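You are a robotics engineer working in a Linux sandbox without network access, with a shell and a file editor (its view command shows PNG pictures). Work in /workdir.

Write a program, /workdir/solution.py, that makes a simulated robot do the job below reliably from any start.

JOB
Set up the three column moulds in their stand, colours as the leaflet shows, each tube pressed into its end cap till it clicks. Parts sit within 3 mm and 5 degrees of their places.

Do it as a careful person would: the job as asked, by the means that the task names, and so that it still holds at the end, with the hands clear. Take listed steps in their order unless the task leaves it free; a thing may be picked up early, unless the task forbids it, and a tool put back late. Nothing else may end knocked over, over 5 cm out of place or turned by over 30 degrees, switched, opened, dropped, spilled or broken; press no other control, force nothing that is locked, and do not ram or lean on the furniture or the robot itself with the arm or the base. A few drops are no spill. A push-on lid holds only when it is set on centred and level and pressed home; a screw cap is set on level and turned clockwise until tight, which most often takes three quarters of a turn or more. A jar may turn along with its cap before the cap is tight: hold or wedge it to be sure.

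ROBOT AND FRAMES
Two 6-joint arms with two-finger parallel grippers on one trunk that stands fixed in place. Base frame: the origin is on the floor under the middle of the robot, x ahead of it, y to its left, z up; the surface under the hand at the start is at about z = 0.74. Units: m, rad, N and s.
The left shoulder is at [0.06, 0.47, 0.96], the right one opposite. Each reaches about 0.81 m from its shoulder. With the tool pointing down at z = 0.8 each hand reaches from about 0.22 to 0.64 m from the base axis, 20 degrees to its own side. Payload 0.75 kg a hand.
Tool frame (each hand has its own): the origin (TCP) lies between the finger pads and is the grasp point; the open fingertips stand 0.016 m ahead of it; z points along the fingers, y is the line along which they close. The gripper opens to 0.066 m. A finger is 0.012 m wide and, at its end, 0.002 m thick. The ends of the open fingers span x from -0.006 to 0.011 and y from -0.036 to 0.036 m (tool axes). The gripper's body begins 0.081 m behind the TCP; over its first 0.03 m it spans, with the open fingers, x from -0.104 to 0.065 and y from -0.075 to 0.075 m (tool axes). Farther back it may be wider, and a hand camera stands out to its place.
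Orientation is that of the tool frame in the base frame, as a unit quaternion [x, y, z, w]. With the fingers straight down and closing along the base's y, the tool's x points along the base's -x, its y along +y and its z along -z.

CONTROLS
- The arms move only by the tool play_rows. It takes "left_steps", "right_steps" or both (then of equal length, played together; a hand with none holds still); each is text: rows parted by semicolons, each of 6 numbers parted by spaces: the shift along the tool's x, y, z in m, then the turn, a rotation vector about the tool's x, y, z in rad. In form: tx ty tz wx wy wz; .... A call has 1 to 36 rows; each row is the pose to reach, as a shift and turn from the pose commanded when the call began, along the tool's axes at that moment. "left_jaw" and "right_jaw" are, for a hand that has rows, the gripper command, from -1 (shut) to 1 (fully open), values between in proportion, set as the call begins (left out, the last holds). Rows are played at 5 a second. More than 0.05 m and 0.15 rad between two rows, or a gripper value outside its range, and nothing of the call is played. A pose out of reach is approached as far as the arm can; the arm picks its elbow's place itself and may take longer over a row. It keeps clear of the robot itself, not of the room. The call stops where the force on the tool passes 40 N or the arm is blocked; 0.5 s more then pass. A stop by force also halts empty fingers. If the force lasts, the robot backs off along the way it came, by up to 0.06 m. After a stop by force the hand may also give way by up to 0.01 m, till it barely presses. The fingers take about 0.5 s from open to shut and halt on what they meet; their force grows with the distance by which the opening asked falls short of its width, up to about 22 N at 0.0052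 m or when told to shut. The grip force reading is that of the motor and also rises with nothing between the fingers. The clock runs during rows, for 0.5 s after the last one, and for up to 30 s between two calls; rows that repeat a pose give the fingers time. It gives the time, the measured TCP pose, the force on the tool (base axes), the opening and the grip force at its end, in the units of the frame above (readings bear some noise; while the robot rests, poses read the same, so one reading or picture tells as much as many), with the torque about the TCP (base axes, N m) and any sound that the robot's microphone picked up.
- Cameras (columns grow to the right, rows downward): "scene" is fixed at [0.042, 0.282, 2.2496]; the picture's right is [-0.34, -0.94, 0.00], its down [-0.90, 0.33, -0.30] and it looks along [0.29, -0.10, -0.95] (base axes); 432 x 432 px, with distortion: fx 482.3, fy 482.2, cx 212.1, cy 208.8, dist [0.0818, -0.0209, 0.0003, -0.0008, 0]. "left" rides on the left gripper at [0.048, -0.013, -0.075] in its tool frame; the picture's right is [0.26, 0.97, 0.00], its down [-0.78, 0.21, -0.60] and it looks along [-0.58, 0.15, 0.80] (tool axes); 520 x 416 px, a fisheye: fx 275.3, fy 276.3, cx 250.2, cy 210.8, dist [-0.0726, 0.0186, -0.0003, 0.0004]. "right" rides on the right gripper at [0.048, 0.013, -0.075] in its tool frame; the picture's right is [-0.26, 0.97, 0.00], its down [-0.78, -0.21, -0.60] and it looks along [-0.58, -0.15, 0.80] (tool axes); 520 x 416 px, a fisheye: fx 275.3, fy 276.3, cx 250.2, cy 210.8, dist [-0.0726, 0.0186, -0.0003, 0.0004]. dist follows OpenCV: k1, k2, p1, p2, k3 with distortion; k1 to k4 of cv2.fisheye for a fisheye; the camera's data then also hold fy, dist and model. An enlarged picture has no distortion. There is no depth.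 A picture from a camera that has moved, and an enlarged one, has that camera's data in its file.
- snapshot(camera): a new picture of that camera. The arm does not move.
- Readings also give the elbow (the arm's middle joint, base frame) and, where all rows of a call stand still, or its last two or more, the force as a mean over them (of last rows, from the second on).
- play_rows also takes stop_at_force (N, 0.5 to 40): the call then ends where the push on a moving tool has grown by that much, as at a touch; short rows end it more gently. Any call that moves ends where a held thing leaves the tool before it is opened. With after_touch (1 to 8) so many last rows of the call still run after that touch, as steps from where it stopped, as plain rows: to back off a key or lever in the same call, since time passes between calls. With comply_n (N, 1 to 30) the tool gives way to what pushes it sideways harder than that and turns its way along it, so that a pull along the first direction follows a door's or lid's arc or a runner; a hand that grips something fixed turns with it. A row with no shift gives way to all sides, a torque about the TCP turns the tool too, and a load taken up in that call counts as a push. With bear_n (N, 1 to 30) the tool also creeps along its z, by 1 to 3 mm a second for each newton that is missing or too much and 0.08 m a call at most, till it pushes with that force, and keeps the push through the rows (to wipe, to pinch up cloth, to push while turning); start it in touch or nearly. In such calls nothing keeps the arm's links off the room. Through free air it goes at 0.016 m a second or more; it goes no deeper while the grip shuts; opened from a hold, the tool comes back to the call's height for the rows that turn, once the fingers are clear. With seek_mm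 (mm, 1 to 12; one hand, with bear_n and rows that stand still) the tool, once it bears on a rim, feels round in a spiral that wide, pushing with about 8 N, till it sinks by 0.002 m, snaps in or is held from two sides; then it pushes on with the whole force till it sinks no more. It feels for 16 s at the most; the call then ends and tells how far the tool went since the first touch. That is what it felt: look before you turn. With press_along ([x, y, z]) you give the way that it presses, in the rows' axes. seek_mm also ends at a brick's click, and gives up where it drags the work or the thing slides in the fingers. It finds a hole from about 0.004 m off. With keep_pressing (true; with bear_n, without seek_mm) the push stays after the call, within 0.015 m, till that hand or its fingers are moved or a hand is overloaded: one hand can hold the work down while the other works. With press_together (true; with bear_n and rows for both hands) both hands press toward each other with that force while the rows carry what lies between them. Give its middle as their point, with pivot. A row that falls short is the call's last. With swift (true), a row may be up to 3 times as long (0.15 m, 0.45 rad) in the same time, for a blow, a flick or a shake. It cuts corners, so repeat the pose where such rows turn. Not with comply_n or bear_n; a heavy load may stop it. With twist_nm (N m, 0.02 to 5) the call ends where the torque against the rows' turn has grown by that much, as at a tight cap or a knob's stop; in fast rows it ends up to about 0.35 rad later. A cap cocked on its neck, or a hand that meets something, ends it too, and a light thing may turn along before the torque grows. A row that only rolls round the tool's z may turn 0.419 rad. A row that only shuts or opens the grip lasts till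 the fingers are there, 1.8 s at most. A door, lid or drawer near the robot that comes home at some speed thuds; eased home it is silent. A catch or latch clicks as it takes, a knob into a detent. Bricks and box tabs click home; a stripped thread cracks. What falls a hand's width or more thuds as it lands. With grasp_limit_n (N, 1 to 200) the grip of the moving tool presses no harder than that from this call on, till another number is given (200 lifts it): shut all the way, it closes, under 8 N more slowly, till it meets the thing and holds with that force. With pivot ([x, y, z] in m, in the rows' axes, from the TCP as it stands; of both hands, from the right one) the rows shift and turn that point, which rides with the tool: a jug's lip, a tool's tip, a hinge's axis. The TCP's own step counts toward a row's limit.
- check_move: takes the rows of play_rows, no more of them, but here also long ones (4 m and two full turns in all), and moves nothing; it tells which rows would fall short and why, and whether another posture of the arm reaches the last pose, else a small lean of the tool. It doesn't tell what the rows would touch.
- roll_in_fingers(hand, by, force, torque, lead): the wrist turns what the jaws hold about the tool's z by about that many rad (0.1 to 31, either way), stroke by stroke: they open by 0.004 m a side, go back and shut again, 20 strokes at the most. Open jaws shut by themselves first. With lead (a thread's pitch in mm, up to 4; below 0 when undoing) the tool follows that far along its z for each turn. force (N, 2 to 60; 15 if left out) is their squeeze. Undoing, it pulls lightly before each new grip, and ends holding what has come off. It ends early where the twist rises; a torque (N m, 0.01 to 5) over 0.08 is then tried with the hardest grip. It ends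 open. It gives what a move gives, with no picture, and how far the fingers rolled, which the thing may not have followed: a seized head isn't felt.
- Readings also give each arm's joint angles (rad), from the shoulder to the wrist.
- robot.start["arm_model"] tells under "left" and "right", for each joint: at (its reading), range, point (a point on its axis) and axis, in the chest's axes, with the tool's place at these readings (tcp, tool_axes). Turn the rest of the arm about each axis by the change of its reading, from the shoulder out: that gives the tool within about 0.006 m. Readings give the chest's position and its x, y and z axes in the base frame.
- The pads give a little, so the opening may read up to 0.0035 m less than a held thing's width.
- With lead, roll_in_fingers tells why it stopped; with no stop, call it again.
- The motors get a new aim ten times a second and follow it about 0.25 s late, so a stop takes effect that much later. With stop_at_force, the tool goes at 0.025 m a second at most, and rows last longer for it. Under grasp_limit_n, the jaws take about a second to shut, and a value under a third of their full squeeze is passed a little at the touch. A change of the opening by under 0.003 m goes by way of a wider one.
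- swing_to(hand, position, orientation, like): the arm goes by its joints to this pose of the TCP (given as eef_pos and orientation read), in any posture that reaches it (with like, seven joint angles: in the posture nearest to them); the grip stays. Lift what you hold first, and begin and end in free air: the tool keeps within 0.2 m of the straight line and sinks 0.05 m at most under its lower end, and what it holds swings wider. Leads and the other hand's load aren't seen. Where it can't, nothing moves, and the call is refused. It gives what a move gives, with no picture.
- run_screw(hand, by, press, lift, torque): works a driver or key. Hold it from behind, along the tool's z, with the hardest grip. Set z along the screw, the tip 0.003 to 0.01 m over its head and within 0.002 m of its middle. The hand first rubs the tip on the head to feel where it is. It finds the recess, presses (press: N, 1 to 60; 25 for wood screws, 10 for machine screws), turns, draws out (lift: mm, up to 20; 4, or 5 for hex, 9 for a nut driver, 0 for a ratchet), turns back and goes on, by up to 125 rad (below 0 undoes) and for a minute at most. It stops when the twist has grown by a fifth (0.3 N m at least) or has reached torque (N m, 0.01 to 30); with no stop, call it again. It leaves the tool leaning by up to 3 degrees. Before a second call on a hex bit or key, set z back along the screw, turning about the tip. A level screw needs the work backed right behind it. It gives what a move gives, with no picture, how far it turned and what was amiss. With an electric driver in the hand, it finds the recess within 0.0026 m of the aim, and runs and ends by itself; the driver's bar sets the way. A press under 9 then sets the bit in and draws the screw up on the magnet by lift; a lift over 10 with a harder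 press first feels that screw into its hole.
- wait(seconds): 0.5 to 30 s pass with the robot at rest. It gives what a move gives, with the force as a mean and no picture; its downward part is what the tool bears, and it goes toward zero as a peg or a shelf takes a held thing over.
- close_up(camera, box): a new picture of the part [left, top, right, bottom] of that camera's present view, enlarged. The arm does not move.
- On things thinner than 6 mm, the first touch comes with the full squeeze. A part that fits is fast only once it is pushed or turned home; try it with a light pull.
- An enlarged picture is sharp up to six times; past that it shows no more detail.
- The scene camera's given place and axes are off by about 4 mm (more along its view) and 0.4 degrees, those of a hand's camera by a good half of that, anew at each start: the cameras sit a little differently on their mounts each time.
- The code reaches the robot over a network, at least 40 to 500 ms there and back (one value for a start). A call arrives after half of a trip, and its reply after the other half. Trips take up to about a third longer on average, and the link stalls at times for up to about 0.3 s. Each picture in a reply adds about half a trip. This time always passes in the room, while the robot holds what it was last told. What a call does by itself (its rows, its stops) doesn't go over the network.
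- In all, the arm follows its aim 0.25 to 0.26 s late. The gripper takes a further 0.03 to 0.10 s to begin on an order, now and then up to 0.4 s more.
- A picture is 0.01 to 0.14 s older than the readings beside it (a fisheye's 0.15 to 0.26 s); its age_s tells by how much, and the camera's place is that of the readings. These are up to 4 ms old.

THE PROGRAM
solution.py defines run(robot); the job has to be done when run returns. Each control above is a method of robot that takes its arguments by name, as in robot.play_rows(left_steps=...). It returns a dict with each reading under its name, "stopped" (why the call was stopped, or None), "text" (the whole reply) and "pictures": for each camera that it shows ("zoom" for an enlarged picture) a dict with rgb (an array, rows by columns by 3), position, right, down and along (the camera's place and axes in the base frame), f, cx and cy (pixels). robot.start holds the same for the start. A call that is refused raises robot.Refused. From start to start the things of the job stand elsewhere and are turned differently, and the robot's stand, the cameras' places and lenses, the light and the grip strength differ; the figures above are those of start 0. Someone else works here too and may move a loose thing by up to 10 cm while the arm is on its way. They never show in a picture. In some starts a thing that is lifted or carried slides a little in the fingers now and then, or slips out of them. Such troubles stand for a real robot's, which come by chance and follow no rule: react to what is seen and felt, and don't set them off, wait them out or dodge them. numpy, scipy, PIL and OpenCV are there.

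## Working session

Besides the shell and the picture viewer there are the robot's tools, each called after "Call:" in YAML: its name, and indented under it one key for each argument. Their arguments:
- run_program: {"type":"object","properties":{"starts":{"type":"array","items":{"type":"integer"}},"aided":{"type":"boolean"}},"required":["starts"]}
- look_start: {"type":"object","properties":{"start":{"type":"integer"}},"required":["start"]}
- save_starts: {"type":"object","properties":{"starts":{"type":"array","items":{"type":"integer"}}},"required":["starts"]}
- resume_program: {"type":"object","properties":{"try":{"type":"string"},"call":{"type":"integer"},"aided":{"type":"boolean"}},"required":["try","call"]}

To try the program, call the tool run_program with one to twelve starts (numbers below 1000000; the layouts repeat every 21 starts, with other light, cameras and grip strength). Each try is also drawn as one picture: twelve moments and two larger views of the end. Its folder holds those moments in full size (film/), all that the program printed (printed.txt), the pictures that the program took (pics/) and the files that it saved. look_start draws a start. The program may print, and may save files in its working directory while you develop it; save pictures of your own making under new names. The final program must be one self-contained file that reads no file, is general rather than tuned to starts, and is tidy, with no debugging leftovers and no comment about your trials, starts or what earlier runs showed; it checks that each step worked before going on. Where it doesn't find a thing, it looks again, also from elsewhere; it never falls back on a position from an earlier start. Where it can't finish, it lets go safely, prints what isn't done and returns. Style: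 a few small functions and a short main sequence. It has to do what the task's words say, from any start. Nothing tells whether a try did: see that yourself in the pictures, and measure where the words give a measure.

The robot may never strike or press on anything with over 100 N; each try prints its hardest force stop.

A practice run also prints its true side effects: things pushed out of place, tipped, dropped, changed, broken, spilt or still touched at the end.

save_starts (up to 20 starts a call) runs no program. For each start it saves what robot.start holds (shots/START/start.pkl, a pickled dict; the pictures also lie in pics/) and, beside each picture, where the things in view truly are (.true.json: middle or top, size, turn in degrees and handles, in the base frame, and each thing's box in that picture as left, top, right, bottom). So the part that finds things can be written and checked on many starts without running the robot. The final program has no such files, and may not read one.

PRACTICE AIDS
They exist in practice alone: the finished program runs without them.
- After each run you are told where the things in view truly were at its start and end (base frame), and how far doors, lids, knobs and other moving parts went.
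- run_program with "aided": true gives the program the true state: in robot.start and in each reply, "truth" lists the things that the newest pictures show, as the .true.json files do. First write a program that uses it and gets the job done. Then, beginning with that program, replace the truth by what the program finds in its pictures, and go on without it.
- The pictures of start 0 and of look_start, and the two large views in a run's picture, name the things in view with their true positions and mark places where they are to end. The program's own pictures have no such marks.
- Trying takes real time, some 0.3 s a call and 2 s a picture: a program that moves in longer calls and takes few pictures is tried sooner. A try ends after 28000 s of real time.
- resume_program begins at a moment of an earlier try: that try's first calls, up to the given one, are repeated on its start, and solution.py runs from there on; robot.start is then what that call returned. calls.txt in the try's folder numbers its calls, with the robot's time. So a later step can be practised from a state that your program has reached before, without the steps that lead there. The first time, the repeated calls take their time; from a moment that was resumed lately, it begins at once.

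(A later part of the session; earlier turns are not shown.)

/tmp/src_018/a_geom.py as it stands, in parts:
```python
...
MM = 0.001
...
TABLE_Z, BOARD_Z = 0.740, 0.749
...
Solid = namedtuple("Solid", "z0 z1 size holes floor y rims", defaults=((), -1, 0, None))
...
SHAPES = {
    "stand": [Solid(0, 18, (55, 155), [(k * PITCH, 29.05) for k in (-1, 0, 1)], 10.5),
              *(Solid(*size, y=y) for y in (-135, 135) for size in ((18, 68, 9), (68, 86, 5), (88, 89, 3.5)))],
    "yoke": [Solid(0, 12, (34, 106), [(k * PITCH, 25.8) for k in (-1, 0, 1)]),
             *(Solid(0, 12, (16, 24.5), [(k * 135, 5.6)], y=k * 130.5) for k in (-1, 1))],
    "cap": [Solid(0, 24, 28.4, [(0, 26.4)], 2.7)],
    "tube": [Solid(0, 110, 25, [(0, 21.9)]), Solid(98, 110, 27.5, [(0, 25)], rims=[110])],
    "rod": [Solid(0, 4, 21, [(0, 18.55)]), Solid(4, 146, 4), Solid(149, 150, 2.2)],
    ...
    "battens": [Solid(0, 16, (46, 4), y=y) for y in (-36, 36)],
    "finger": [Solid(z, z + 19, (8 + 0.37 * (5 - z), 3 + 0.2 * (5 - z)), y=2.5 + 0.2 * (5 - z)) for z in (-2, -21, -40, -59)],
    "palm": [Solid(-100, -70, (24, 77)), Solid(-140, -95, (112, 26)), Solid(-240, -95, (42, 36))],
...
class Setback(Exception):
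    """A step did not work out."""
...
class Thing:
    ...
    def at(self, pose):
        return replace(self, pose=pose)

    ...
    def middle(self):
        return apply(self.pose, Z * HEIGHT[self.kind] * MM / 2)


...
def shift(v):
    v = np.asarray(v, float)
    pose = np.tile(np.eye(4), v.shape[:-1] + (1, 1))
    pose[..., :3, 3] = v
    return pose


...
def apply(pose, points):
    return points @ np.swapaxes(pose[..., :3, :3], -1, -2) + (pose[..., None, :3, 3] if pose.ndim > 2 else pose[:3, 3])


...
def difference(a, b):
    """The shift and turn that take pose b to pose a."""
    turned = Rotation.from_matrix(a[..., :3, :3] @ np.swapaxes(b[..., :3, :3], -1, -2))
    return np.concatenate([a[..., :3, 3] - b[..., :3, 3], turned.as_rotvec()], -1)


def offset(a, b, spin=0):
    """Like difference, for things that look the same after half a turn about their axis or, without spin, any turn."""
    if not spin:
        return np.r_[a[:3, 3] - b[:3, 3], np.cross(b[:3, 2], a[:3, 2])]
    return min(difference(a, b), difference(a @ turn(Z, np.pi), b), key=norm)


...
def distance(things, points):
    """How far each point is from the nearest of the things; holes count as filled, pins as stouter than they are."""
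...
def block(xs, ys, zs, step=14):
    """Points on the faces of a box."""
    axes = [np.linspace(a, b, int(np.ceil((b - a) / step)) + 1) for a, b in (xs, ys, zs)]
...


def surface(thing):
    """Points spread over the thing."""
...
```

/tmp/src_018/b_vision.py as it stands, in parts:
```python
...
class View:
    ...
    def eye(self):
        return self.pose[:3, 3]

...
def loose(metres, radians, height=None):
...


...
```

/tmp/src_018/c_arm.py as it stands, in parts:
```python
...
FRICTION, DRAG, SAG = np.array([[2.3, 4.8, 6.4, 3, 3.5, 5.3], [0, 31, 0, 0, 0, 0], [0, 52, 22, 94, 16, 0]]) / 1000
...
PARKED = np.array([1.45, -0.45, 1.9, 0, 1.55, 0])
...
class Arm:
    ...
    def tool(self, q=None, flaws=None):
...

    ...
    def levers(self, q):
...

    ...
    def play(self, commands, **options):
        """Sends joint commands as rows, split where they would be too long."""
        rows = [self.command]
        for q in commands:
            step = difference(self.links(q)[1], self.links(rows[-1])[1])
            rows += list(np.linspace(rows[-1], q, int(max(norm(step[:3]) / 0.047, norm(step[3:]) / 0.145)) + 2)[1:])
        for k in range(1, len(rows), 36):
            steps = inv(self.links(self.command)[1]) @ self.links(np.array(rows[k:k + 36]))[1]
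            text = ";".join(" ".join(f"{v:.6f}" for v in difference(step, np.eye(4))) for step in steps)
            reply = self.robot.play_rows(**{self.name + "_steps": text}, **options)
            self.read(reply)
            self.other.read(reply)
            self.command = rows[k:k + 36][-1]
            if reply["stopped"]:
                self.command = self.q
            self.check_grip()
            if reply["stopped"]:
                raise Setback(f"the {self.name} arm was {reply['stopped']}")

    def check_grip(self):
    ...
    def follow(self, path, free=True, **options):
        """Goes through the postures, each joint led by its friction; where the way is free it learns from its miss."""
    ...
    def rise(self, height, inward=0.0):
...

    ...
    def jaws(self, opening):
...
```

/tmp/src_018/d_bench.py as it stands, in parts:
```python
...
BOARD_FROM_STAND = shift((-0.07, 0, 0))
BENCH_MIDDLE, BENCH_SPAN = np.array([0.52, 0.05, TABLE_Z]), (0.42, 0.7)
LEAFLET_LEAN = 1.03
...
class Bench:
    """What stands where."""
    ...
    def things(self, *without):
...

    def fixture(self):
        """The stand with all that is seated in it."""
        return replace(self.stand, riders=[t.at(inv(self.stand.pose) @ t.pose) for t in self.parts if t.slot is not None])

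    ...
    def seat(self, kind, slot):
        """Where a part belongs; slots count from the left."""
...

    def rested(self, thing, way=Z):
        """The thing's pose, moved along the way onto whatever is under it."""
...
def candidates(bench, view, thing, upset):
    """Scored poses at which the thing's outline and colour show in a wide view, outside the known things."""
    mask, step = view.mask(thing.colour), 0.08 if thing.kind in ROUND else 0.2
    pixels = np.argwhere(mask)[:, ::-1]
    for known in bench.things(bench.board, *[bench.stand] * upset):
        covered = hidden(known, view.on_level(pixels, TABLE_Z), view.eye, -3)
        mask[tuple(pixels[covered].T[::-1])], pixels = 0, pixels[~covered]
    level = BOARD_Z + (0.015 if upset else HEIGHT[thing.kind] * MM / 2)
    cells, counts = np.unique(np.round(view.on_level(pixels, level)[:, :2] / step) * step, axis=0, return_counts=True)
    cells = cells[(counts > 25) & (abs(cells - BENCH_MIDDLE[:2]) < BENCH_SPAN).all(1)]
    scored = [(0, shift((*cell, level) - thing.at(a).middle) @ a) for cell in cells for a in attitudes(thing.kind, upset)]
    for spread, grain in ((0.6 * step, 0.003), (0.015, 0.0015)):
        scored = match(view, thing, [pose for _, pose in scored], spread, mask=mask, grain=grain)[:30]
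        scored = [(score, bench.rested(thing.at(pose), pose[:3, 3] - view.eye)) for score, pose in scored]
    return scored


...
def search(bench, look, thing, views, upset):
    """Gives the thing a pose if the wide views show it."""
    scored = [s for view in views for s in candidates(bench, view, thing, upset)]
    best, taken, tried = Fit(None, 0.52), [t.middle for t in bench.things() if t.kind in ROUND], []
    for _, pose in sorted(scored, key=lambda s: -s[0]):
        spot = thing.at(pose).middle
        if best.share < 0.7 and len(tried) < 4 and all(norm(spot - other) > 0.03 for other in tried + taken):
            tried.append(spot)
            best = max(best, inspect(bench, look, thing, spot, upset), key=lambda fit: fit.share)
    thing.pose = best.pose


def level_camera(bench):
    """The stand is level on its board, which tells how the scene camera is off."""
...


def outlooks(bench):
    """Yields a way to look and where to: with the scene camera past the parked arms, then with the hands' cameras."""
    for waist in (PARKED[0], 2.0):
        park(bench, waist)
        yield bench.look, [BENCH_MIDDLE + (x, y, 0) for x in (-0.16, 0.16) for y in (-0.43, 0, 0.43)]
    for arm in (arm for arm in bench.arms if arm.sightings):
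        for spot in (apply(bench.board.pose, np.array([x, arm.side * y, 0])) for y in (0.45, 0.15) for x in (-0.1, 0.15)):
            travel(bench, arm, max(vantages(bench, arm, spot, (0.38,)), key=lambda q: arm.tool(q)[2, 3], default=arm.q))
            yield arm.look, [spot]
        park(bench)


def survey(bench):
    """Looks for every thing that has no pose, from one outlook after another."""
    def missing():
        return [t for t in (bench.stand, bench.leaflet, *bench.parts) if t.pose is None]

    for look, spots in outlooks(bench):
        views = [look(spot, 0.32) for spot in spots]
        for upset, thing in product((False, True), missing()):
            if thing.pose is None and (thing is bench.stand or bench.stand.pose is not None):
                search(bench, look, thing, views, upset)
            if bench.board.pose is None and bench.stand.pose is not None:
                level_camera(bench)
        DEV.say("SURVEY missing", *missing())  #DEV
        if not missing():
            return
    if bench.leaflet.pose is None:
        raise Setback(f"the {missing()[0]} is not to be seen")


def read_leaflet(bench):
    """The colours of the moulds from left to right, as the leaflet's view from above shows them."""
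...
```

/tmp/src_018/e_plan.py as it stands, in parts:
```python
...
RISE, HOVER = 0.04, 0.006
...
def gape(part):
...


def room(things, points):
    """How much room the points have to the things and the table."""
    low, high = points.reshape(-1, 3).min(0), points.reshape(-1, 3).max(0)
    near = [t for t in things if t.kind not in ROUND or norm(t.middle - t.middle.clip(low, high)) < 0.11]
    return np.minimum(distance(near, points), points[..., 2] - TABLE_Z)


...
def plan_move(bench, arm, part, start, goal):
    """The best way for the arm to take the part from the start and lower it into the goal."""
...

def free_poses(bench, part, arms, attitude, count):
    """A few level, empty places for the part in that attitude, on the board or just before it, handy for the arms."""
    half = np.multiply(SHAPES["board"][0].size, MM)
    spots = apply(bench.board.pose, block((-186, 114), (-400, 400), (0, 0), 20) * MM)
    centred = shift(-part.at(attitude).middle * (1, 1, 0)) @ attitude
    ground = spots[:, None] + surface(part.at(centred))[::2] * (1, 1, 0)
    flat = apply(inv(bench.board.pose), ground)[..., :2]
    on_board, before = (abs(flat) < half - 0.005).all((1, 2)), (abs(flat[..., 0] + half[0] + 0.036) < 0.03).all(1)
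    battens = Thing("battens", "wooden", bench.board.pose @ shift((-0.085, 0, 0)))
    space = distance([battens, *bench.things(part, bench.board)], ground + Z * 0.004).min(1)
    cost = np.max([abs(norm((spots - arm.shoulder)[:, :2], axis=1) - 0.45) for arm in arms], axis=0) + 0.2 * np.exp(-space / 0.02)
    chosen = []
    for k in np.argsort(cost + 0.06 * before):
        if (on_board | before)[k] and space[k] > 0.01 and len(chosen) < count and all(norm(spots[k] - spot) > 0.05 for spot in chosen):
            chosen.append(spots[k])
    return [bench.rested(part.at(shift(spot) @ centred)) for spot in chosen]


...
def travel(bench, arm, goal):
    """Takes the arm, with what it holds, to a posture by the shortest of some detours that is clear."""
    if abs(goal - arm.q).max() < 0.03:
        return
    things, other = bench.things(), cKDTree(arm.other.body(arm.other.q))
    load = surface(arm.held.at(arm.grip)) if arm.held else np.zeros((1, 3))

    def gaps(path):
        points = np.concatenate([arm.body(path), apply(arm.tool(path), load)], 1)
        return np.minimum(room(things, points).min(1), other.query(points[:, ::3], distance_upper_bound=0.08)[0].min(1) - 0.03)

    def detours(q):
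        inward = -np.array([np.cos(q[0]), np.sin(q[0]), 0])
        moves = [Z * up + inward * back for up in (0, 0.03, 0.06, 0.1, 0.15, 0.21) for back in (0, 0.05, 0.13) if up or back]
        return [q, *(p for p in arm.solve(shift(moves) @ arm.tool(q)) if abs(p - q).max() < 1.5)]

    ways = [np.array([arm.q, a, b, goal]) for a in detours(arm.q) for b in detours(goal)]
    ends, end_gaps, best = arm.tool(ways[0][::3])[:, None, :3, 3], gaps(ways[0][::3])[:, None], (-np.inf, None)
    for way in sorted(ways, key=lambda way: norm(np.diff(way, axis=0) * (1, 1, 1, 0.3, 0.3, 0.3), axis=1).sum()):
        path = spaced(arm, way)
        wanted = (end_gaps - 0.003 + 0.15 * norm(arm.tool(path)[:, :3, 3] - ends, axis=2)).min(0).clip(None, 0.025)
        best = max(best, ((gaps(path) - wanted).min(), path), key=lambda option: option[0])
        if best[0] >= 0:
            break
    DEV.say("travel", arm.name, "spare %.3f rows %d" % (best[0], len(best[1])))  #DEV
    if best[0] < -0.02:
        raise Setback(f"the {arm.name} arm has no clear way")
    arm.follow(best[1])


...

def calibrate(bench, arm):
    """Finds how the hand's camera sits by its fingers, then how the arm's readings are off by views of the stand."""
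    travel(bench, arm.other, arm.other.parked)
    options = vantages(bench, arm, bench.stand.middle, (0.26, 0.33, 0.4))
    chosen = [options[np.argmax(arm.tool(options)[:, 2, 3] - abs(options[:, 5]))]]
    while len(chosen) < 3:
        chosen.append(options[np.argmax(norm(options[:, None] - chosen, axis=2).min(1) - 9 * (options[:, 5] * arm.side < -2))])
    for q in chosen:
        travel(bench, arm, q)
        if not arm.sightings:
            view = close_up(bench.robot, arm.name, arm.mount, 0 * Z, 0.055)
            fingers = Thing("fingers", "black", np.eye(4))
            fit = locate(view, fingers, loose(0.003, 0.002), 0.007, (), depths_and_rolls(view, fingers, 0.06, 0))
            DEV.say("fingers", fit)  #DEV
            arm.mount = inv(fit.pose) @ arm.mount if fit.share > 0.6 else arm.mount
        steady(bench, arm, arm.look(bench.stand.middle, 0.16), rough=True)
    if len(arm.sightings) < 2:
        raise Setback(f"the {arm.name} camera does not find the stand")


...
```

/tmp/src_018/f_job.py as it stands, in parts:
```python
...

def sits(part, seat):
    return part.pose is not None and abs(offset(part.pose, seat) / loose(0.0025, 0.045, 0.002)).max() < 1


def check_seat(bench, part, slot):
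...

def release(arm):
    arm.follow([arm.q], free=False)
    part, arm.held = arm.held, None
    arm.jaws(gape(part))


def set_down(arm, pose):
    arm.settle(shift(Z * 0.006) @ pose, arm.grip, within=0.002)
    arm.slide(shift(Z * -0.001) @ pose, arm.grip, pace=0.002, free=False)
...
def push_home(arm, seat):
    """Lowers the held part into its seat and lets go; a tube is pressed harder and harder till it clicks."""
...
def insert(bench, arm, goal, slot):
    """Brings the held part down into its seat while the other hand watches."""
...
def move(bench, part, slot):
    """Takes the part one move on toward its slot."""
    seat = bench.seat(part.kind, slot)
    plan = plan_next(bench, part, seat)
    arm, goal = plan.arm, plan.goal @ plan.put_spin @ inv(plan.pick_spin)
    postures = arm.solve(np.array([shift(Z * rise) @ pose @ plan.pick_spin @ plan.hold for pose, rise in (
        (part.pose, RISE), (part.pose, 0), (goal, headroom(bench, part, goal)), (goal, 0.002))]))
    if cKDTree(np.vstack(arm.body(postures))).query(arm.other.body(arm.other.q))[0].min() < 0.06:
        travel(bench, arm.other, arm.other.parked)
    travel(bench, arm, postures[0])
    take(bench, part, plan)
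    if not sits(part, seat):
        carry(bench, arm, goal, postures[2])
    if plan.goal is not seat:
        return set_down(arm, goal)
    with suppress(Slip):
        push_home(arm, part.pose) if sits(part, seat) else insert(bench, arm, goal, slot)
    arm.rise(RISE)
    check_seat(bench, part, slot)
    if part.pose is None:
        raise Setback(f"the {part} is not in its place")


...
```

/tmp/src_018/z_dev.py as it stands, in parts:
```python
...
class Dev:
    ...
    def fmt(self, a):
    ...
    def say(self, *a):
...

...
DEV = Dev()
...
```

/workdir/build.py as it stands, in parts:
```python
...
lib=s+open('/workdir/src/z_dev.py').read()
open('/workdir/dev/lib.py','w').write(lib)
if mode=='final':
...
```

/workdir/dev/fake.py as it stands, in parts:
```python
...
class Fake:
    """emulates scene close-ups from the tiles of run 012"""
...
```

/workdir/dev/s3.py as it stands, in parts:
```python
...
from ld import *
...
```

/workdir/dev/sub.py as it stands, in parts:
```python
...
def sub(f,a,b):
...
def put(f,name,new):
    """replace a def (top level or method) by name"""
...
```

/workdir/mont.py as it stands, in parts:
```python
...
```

View /tmp/m.png

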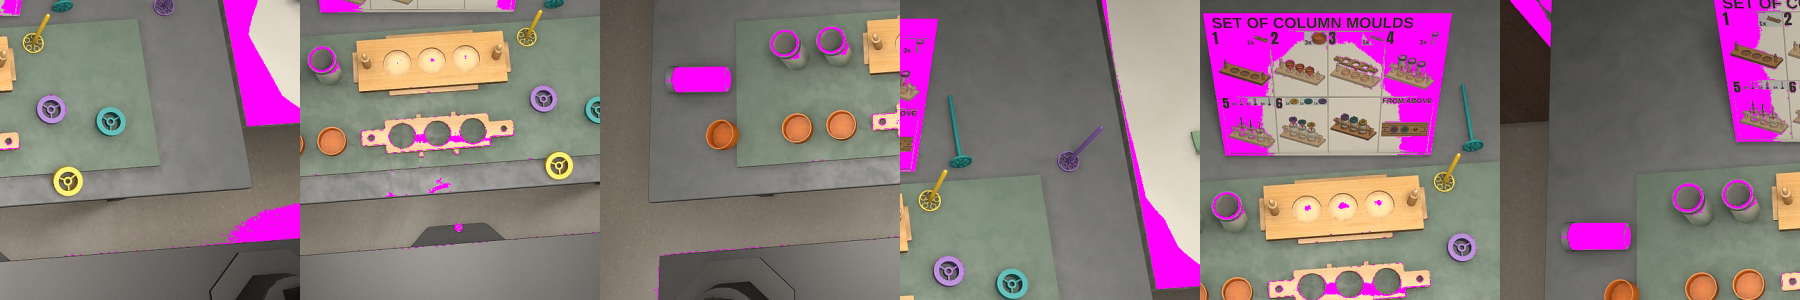

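```bash
cd /workdir && cat > /tmp/e4.py <<'EOF'
import sys;sys.path.insert(0,'/workdir/dev')
from sub import *
sub('a_geom.py','Solid(0, 110, 25, [(0, 21.9)]),','Solid(0, 110, 25, [(0, 21.9)], 70, rims=[0, 110]),')
sub('a_geom.py','''    "finger": [''','''    "trunk": [Solid(600, 832, (128, 620)), *(Solid(832, 1000, 85, y=y) for y in (-470, 470))],
    "finger": [''')
sub('c_arm.py','''            if reply["stopped"]:
                self.command = self.q
            self.check_grip()
            if reply["stopped"]:
                raise Setback(f"the {self.name} arm was {reply['stopped']}")
''','''            short = "out of reach" in reply["text"]
            if reply["stopped"] or short:
                self.command = self.q if reply["stopped"] else self.q - SAG * self.levers(self.q)
            self.check_grip()
            if reply["stopped"] or short:
                raise Setback(f"the {self.name} arm was {reply['stopped'] or 'at the end of its reach'}")
''')
sub('d_bench.py','BENCH_MIDDLE, BENCH_SPAN = np.array([0.52, 0.05, TABLE_Z]), (0.42, 0.7)','BENCH_MIDDLE, TABLE_SPAN = np.array([0.52, 0.05, TABLE_Z]), (0.33, 0.63)\nTRUNK = Thing("trunk", "black", shift(X * 0.06))')
sub('d_bench.py','''    cells = cells[(counts > 25) & (abs(cells - BENCH_MIDDLE[:2]) < BENCH_SPAN).all(1)]
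''','''    middle = BENCH_MIDDLE if bench.stand.pose is None else bench.stand.middle + X * 0.04
    cells = cells[(counts > 25) & (abs(cells - middle[:2]) - step / 2 < TABLE_SPAN).all(1)]
''')
sub('d_bench.py','''for score, pose in scored]
    return scored
''','''for score, pose in scored]
    return [(score, pose) for score, pose in scored if (abs(thing.at(pose).middle - middle)[:2] < TABLE_SPAN).all()]
''')
sub('d_bench.py','len(tried) < 4','len(tried) < 6')
put('d_bench.py','survey','''
def survey(bench):
    """Looks for every thing that has no pose, from one outlook after another."""
    for look, spots in outlooks(bench) if bench.missing() else ():
        views = [look(spot, 0.32) for spot in spots]
        for upset in (False, True):
            in_vain = []
            for thing in bench.missing():
                if str(thing) not in in_vain and (thing is bench.stand or bench.stand.pose is not None):
                    search(bench, look, thing, views, upset)
                if thing.pose is None:
                    in_vain.append(str(thing))
                elif thing is bench.stand:
                    level_camera(bench)
        DEV.say("SURVEY missing", *bench.missing())  #DEV
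        if not bench.missing():
            return
    if bench.leaflet.pose is None:
        raise Setback(f"the {bench.missing()[0]} is not to be seen")
''')
sub('d_bench.py','''    def fixture(self):''','''    def missing(self):
        return [t for t in (self.stand, self.leaflet, *self.parts) if t.pose is None]

    def fixture(self):''')
sub('d_bench.py','for waist in (PARKED[0], 2.0):','for waist in (PARKED[0], 2.0, -0.3):')
sub('e_plan.py','distance(near, points)','distance([TRUNK, *near], points)')
put('e_plan.py','free_poses','''
def free_poses(bench, part, arms, attitude, count):
    """A few empty places on the board for the part in that attitude, handy for the arms."""
    spots = apply(bench.board.pose, block((-118, 118), (-390, 390), (0, 0), 20) * MM)
    centred = shift(-part.at(attitude).middle * (1, 1, 0)) @ attitude
    ground = spots[:, None] + surface(part.at(centred))[::2] * (1, 1, 0)
    on_board = (abs(apply(inv(bench.board.pose), ground)[..., :2]) / MM < SHAPES["board"][0].size).all((1, 2))
    battens = Thing("battens", "wooden", bench.board.pose @ shift((-0.085, 0, 0)))
    space = distance([battens, *bench.things(part, bench.board)], ground + Z * 0.004).min(1)
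    cost = np.max([abs(norm((spots - arm.shoulder)[:, :2], axis=1) - 0.45) for arm in arms], axis=0) + 0.2 * np.exp(-space / 0.02)
    chosen = []
    for k in np.argsort(cost):
        if on_board[k] and space[k] > 0.01 and len(chosen) < count and all(norm(spots[k] - spot) > 0.04 for spot in chosen):
            chosen.append(spots[k])
    return [bench.rested(part.at(shift(spot) @ centred)) for spot in chosen]
''')
put('e_plan.py','spaced','''
def spaced(arm, corners, easing):
    """Postures along the way through the corners, a row apart; at both ends the steps grow and shrink by the easing."""
    tools = arm.tool(corners)
    lengths = [max(norm(difference(a, b)[:3]) / 0.034, norm(p - q) / 0.15, 0.01) for a, b, p, q in zip(tools, tools[1:], corners, corners[1:])]
    marks = np.r_[0, np.cumsum(lengths)]
    steps = np.minimum(1, easing * np.minimum(k := np.arange(1, int(marks[-1] + 1 / easing) + 1), k[::-1]))
    return np.stack([np.interp(np.cumsum(steps) / steps.sum() * marks[-1], marks, joint) for joint in corners.T], 1)
''')
sub('e_plan.py','''        path = spaced(arm, way)
        wanted = (end_gaps - 0.003 + 0.15 * norm(arm.tool(path)[:, :3, 3] - ends, axis=2)).min(0).clip(None, 0.025)
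        best = max(best, ((gaps(path) - wanted).min(), path), key=lambda option: option[0])
        if best[0] >= 0:
            break
    DEV.say("travel", arm.name, "spare %.3f rows %d" % (best[0], len(best[1])))  #DEV
    if best[0] < -0.02:
        raise Setback(f"the {arm.name} arm has no clear way")
    arm.follow(best[1])
''','''        path = spaced(arm, way, 0.08)
        wanted = (end_gaps - 0.003 + 0.15 * norm(arm.tool(path)[:, :3, 3] - ends, axis=2)).min(0).clip(None, 0.025)
        best = max(best, (((gaps(path) - wanted) / wanted.clip(0.006)).min(), way), key=lambda option: option[0])
        if best[0] >= 0:
            break
    DEV.say("travel", arm.name, "spare %.2f" % best[0])  #DEV
    if best[0] < -0.85:
        raise Setback(f"the {arm.name} arm has no clear way")
    arm.follow(spaced(arm, best[1], 0.3))
''')
put('f_job.py','sits','''
def sits(part, seat):
    return part.pose is not None and abs(offset(part.pose, seat) / loose(0.006, 0.055, 0.005 if part.kind == "rod" else 0.002)).max() < 1
''')
put('f_job.py','release','''
def release(arm):
    """Lets go and lifts the fingers clear of the part."""
    arm.follow([arm.q], free=False)
    part, arm.held = arm.held, None
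    arm.jaws(gape(part))
    arm.rise(RISE + max(0, surface(part)[:, 2].max() - arm.tool()[2, 3]))
''')
sub('f_job.py','''    release(arm)
    arm.rise(RISE)
''','''    release(arm)
''')
sub('f_job.py','''    with suppress(Slip):
        push_home(arm, part.pose) if sits(part, seat) else insert(bench, arm, goal, slot)
    arm.rise(RISE)
''','''    try:
        push_home(arm, part.pose) if sits(part, seat) else insert(bench, arm, goal, slot)
    except Slip:
        arm.rise(RISE)
''')
sub('f_job.py','''            calibrate(bench, arm)
''','''            calibrate(bench, arm)
        survey(bench)
''')
EOF
python3 /tmp/e4.py && python3 build.py dev && cd dev && sed -i 's/o+=.NOVIEW. if q is w.parked else .*$/o+="NOVIEW"*(q is w.parked)/' p1.py && export OMP_NUM_THREADS=1 && (python3 p1.py 43 44 49 52 & python3 p1.py 55 56 57 61; wait); grep "inspect orange.*s0.[6-9]" ../runs/018_start78/trace.txt | cut -c1-100;  python3 s3.py 018_start78 283 288 left cap; grep -h "SETBACK.*left the fingers" -B3 ../runs/018*/trace.txt | grep -v "STATE" | cut -c1-130
```

```text
1345 lines
55: cap2[l2.1 h24 -32] cap1[l2.0 h28 16] cap0[l1.8 h26 -16] yoke1[l0.6 h17 16] tube2[l0.4 h108 32] tube1[l0.2 h108 24] tube0[l0.1 h108 24] rod0[l0.4 h138 32] rod1[r7.7 h107 -64][l0.4 h138 32] rod2[r1.5 h138 56] guide0[l1.4 h26 24] guide1[r5.2 h26 8][l1.4 h26 24] guide2[r1.9 h26 48] 14s
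56: cap2[l2.2 h28 32] cap1[l2.0 h28 24] cap0[l2.1 h26 -16] yoke1[l0.7 h17 24] tube2[l0.6 h108 40] tube1[l0.3 h108 32] tube0[l0.2 h108 24] rod0[r3.5 h137 24][l0.3 h138 32] rod1[r1.7 h130 -64] rod2[r10.8 h52 72][r1.0 h138 48] guide0[r5.0 h26 8][l1.2 h26 24] guide1[r5.5 h24 -16][l1.7 h26 24] guide2[r1.6 h26 40] 17s
57: cap2[l2.0 h25 -24] cap1[l1.9 h25 -24] cap0[l1.7 h26 -16] yoke1[l0.6 h16 8] tube2[l0.3 h108 24] tube1[l0.1 h108 16] tube0[l6.5 h88 88][l0.1 h108 16] rod0[r1.7 h130 -64] rod1[r1.0 h131 -56] rod2[l0.5 h138 40] guide0[r4.9 h26 16][l1.2 h26 16] guide1[r2.0 h21 -40] guide2[r1.6 h22 -32] 17s
61: cap2[l16.1 h27 48][r4.7 h27 48] cap1[l2.9 h28 40] cap0[l4.1 h27 48] yoke1[l1.6 h16 48] tube2[l2.3 h101 -64] tube1[l1.0 h108 48] tube0[l0.6 h108 40] rod0[r4.5 h138 48][l0.8 h138 48] rod1[r2.1 h130 -64] rod2[r1.1 h138 48] guide0[r5.3 h26 8][l1.5 h26 40] guide1[r8.4 h23 -24][l4.7 h26 48] guide2[r2.0 h26 48] 12s
43: cap2[l2.4 h28 32] cap1[l2.1 h28 24] cap0[l2.3 h25 -24] yoke1[l0.7 h17 24] tube2[l0.7 h108 40] tube1[l0.3 h108 32] tube0[l3.9 h108 48][l0.2 h108 24] rod0[r3.4 h138 32][l0.3 h138 32] rod1[r16.6 h41 136][r8.2 h53 64][l0.5 h138 40] rod2[r1.1 h138 48] guide0[r5.0 h26 16][l1.2 h26 24] guide1[r5.7 h26 8][l1.9 h26 32] guide2[r1.7 h20 -48] 42s
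44: cap2[l2.0 h25 -24] cap1[l1.9 h26 -16] cap0[l1.6 h26 -16] yoke1[l0.6 h16 8] tube2[l0.2 h108 24] tube1[l0.1 h108 16] tube0[l3.9 h108 48][l0.1 h108 16] rod0[r3.3 h137 24][l0.2 h137 24] rod1[r2.2 h130 -64] rod2[r1.1 h138 48] guide0[l1.2 h26 24] guide1[r4.9 h24 -16][l1.3 h26 16] guide2[r2.0 h26 48] 14s
49: cap2[l4.2 h27 48] cap1[l2.4 h28 32] cap0[l3.7 h24 -32] yoke1[l1.1 h17 40] tube2[l1.4 h108 56] tube1[l0.7 h108 40] tube0[l0.3 h108 32] rod0[r3.6 h137 24][l0.5 h138 40] rod1[l1.0 h138 48] rod2[r1.5 h138 56] guide0[r5.2 h26 8][l1.4 h26 32] guide1[r7.1 h26 16][l3.3 h26 48] guide2[r2.2 h26 48] 10s
52: cap2[l4.0 h27 48] cap1[l2.3 h28 32] cap0[l3.5 h28 32] yoke1[l1.1 h17 40] tube2[l1.3 h108 56] tube1[l0.7 h108 40] tube0[l0.3 h108 32] rod0[r3.5 h137 24][l0.4 h138 40] rod1[l3.5 h137 64] rod2[r1.6 h138 56] guide0[r5.2 h26 8][l1.4 h26 32] guide1[r6.8 h23 -24][l3.1 h26 48] guide2[r2.4 h26 48] 11s
#68 z64 127s/266 inspect orange cap fit[(354.9 569.5 740.0 t0.0) s0.81 n140] filled 0.96
#230 z189 493s/776 inspect orange cap fit[(285.8 382.7 749.1 t0.1) s0.87 n159] filled 0.98
#231 z190 493s/778 inspect orange cap fit[(281.7 298.2 750.8 t3.3) s0.81 n15] filled 0.81
#300 z235 612s/946 inspect orange cap fit[(265.5 454.9 749.5 t0.2) s0.70 n108] filled 0.93
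283 play ['r'] [0.46  0.073 0.831] [0.613 0.806 1.173 0.56  1.107 1.417] 0.066 [0.8, -1.6, -0.3] [([0.454, 0.068, 0.771], 0)]
284 play ['l'] [0.294 0.366 0.814] [ 0.494  0.197  2.276 -0.124  0.913 -0.44 ] 0.066 [0.0, 0.5, -0.4] [([0.276, 0.445, 0.761], 0)]
285 play ['l'] [0.294 0.366 0.814] [ 0.496  0.197  2.276 -0.124  0.913 -0.44 ] 0.066 [0.5, 0.0, -0.9] [([0.276, 0.445, 0.761], 0)]
286 clos [] [0.294 0.366 0.814]  None None [([0.276, 0.445, 0.761], 0)]
287 play ['l'] [0.266 0.374 0.931] [ 0.511 -0.164  2.227 -0.086  1.321 -0.503] 0.066 [0.4, -0.5, -0.2] [([0.276, 0.445, 0.761], 0)]
288 play ['l'] [0.088 0.717 1.096] [-1.459 -0.456  1.901  0.003  1.552 -0.003] 0.066 [-1.2, 0.0, -1.1] [([0.276, 0.445, 0.761], 0)]
#82 z47 235s/367 eyed orange cap fit[(343.0 424.1 744.1 t3.1) s0.66 n88] <0.0 -0.2 -0.0|1.1 -2.0 0.1>
#84 z47 239s/370 shut 0.0559 <-0.0 0.5 -0.8|0.1 0.3 -0.2>
#85 z47 242s/372 REPLY play_rows stopped in row 7 (left hand): the held thing left the tool; the commanded pose is now the measure
#86 z47 243s/373 SETBACK the orange cap has left the fingers
--
#245 z103 580s/790 shut 0.0528 <-0.1 0.1 0.2|-0.0 0.0 -0.0>
#246 z103 582s/793 travel left spare 0.003 rows 21
#247 z103 587s/796 REPLY play_rows stopped in row 18 (left hand): the held thing left the tool; the commanded pose is now the meas
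#248 z103 589s/798 SETBACK the white tube has left the fingers
--
#140 z69 318s/473 shut 0.0195 <0.5 -0.8 0.7|-0.2 -0.2 0.1>
#141 z69 320s/475 travel left spare 0.003 rows 11
#142 z69 323s/477 REPLY play_rows stopped in row 9 (left hand): the held thing left the tool; the commanded pose is now the measur
#143 z69 324s/478 SETBACK the wooden yoke has left the fingers
--
#222 z95 529s/700 eyed white tube fit[(570.1 392.6 748.9 t0.2) s0.89 n270] <0.3 0.2 -0.2|0.0 -0.0 0.0>
#227 z95 537s/704 shut 0.0531 <-0.7 0.6 -0.2|0.1 0.1 0.1>
#228 z95 539s/706 REPLY play_rows stopped in row 7 (left hand): the held thing left the tool; the commanded pose is now the measur
#229 z95 541s/707 SETBACK the white tube has left the fingers
```

```bash
cd /workdir/dev && export OMP_NUM_THREADS=1 && cat > p3.py <<'EOF'
from fake import *
n=61
f=Fake.__new__(Fake);f.start=pickle.load(open(f'/workdir/runs/012_start{n}/start.pkl','rb'));b=Bench(f)
b.camera,ps=pickle.load(open(f'/tmp/w/survey{n}.pkl','rb'))
for t,p in zip((b.stand,b.board,b.leaflet,*b.parts),ps): t.pose=p
part=min((p for p in b.parts if p.kind=='cap'),key=lambda p:p.middle[1]);goal=b.seat('cap',2)
print('direct',DEV.fmt(goal),plan_move(b,b.arms[0],part,part.pose,goal).cost)
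for pose in free_poses(b,part,b.arms,np.eye(4),8):
    p,q=plan_move(b,b.arms[0],part,part.pose,pose),plan_move(b,b.arms[1],part,pose,goal)
    print(DEV.fmt(pose),*[DEV.fmt(x)[:28] if x.cost<np.inf else 'inf' for x in (p,q)])
EOF
python3 p3.py; python3 s3.py 018_start68 245 250 left tube | cut -c1-200;grep "inspect white tube" ../runs/018_start68/trace.txt | tail -3 | cut -c1-100; python3 s3.py 018_start73 140 145 left yoke; python3 ld.py 018_start65 4 450 46 47 && cp /tmp/m.png /tmp/m1.png; grep "eyed" ../runs/018*/trace.txt | awk '{split($0,a,"s0\\.");if(substr(a[2],1,2)<72)print}' | cut -c13-150
```

```text
direct (606.1 -52.7 759.2 t0.0) inf
(418.1 -170.7 749.0 t0.0) plan[8.4 left h27 lean48 goa plan[4.7 right h27 lean48 go
(418.1 229.3 749.0 t0.0) plan[0.5 left h26 lean-16 go inf
(516.5 -190.7 749.0 t0.0) inf plan[4.5 right h27 lean48 go
(496.8 229.3 749.0 t0.0) plan[0.6 left h27 lean8 goal inf
(555.8 -210.7 749.0 t0.0) inf plan[4.2 right h27 lean48 go
(477.1 -170.7 749.0 t0.0) inf plan[4.3 right h27 lean48 go
(516.5 -230.7 749.0 t0.0) inf plan[4.4 right h27 lean48 go
(516.4 189.3 749.0 t0.0) plan[0.6 left h27 lean8 goal inf
245 play ['l'] [0.529 0.367 0.855] [ 0.475  0.524  1.688 -0.833  0.983  1.855] 0.0528 [-0.1, 1.0, 0.4] [([0.531, 0.361, 0.804], 0)]
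246 play ['l'] [0.529 0.367 0.891] [ 0.475  0.459  1.655 -0.782  1.054  1.759] 0.0528 [0.1, -0.7, -1.2] [([0.53, 0.362, 0.841], 1)]
247 play ['l'] [0.519 0.083 1.037] [ 0.663  0.447  1.148  0.141  0.92  -0.19 ] 0.0 [5.1, -3.6, -0.4] [([0.553, -0.03, 0.818], 0)]
248 play ['l'] [0.519 0.085 1.037] [ 0.661  0.445  1.152  0.14   0.922 -0.19 ] 0.0658 [0.2, 0.0, -0.3] [([0.553, -0.03, 0.818], 0)]
249 play ['l'] [0.083 0.722 1.09 ] [-1.515 -0.424  1.894  0.042  1.553 -0.056] 0.0658 [-0.5, -1.5, -2.5] [([0.446, 0.19, 0.775], 89)]
250 play ['r'] [0.083 0.722 1.091] [-1.515 -0.424  1.89   0.042  1.555 -0.054] 0.0658 [-0.3, -1.1, -0.8] [([0.446, 0.19, 0.775], 89)]
#268 z120 605s/844 inspect white tube fit[(487.6 313.8 774.5 t88.6) s-0.09 n43] filled -0.13
#269 z121 605s/847 inspect white tube fit[(67.3 -492.8 765.0 t87.9) s-0.11 n163] filled -0.10
#270 z122 605s/849 inspect white tube fit[(491.2 165.9 774.3 t88.8) s0.82 n256] filled 0.73
140 play ['l'] [0.446 0.098 0.779] [ 0.974  0.724  1.66  -1.162  0.644  1.84 ] 0.0195 [-0.1, 0.2, 0.5] [([0.448, 0.069, 0.766], 0)]
141 play ['l'] [0.446 0.099 0.817] [ 0.974  0.637  1.665 -1.068  0.684  1.721] 0.0195 [1.1, -2.0, -1.4] [([0.448, 0.07, 0.803], 0)]
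142 play ['l'] [0.552 0.095 0.88 ] [ 0.819  0.745  1.201 -0.756  0.843  1.183] 0.0 [3.5, -3.7, 0.0] [([0.459, 0.066, 0.765], 0)]
143 play ['l'] [0.551 0.094 0.879] [ 0.819  0.745  1.206 -0.756  0.836  1.182] 0.0457 [4.1, -3.9, -0.6] [([0.459, 0.066, 0.765], 0)]
144 play ['r'] [0.551 0.094 0.88 ] [ 0.817  0.742  1.21  -0.756  0.834  1.182] 0.0457 [2.1, -2.0, -0.8] [([0.459, 0.066, 0.765], 0)]
145 play ['l'] [0.541 0.102 0.957] [ 0.82   0.581  1.243 -0.71   0.89   1.117] 0.0457 [1.3, -0.2, -0.7] [([0.459, 0.066, 0.765], 0)]
start64/trace.txt:#81 z59 211s/321 eyed orange cap fit[(396.4 291.5 746.2 t3.3) s0.69 n99] <0.4 -0.0 0.6|-0.8 -1.4 -0.1>
start64/trace.txt:#419 z208 1030s/1246 eyed teal rod fit[(383.6 -100.3 752.3 t2.6) s0.07 n-96] <7.0 -16.7 1.5|1.4 2.2 0.0>
start64/trace.txt:#457 z226 1122s/1316 eyed teal rod fit[(374.6 -87.4 751.3 t2.3) s0.07 n-96] <-0.9 -3.9 0.2|-2.1 0.9 -0.1>
start64/trace.txt:#477 z242 1164s/1361 eyed teal rod fit[(379.4 -112.4 770.5 t98.8) s0.69 n130] <-1.7 0.6 0.2|2.0 -0.7 0.2>
start64/trace.txt:#479 z243 1166s/1363 eyed teal rod fit[(379.3 -112.5 771.1 t98.9) s0.70 n136] <-0.1 -0.2 0.5|0.2 -0.0 0.0>
start64/trace.txt:#553 z269 1372s/1584 eyed yellow rod fit[(555.8 7.1 765.7 t0.5) s0.68 n34] <-0.2 0.2 2.2|0.0 0.2 0.0>
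start65/trace.txt:#80 z46 232s/364 eyed orange cap fit[(343.0 424.3 744.1 t4.0) s0.59 n74] <-2.1 1.2 -4.9|-4.0 0.8 -0.1>
start65/trace.txt:#82 z47 235s/367 eyed orange cap fit[(343.0 424.1 744.1 t3.1) s0.66 n88] <0.0 -0.2 -0.0|1.1 -2.0 0.1>
start70/trace.txt:#101 z52 253s/386 eyed orange cap fit[(480.0 516.7 748.9 t15.4) s0.62 n84] <-0.1 3.3 1.6|2.3 -9.5 -0.2>
start70/trace.txt:#103 z53 256s/388 eyed orange cap fit[(479.8 515.8 747.7 t16.9) s0.51 n49] <-0.2 -0.9 -1.2|-2.2 0.6 -0.5>
start70/trace.txt:#245 z114 545s/766 eyed purple rod fit[(392.3 -333.7 744.9 t0.7) s0.69 n132] <0.0 -1.4 -4.1|0.3 0.7 -0.0>
start70/trace.txt:#247 z115 547s/768 eyed purple rod fit[(392.4 -333.4 744.7 t1.2) s0.67 n124] <0.1 0.3 -0.2|0.1 0.5 0.0>
start70/trace.txt:#344 z147 775s/1017 eyed purple guide fit[(453.2 -406.8 737.8 t0.5) s0.71 n110] <-0.1 0.1 -0.0|-0.0 0.2 -0.0>
start76/trace.txt:#290 z129 629s/878 eyed teal rod fit[(609.4 -338.9 763.5 t96.9) s0.71 n138] <4.4 0.6 2.2|0.7 -0.1 0.1>
start78/trace.txt:#286 z223 600s/923 eyed orange cap fit[(287.3 383.0 749.0 t5.5) s0.14 n-54] <1.5 0.3 -0.1|3.6 -4.1 0.0>
start78/trace.txt:#459 z322 985s/1385 eyed white tube fit[(533.5 475.5 763.9 t88.4) s0.62 n66] <-0.1 0.8 -1.1|0.0 -0.3 0.3>
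start78/trace.txt:#462 z323 988s/1388 eyed white tube fit[(533.2 476.0 764.3 t88.4) s0.61 n56] <-0.4 0.5 0.4|0.0 0.0 -0.2>
start78/trace.txt:#625 z419 1344s/1783 eyed purple rod fit[(441.8 149.5 766.0 t0.7) s0.67 n40] <-0.8 -2.9 -1.0|-0.3 0.6 0.0>
start78/trace.txt:#627 z420 1346s/1784 eyed purple rod fit[(442.0 149.4 765.2 t0.6) s0.69 n40] <0.2 -0.1 -0.9|-0.0 -0.1 0.0>
start78/trace.txt:#668 z433 1448s/1879 eyed yellow rod fit[(184.2 -166.2 737.1 t0.2) s0.54 n59] <1.2 17.5 -2.9|0.2 -0.1 -0.0>
start78/trace.txt:#670 z434 1451s/1881 eyed yellow rod fit[(183.4 -164.4 738.0 t1.1) s0.63 n109] <-0.8 1.8 0.9|0.8 0.3 -0.0>
start82/trace.txt:#48 z32 150s/231 eyed orange cap fit[(447.4 233.7 749.4 t2.8) s0.71 n112] <-0.3 0.5 0.4|1.0 2.6 -0.0>
start82/trace.txt:#428 z175 971s/1166 eyed teal rod fit[(603.9 18.6 767.3 t0.8) s0.71 n32] <-0.1 0.4 4.1|0.1 0.2 -0.0>
start82/trace.txt:#509 z210 1147s/1397 eyed yellow rod fit[(606.6 -51.9 761.9 t0.8) s0.67 n32] <1.2 2.0 -1.2|0.1 0.8 -0.0>
start82/trace.txt:#511 z211 1149s/1399 eyed yellow rod fit[(606.6 -51.9 762.2 t1.1) s0.70 n34] <0.0 -0.0 0.3|-0.1 0.2 0.0>
```

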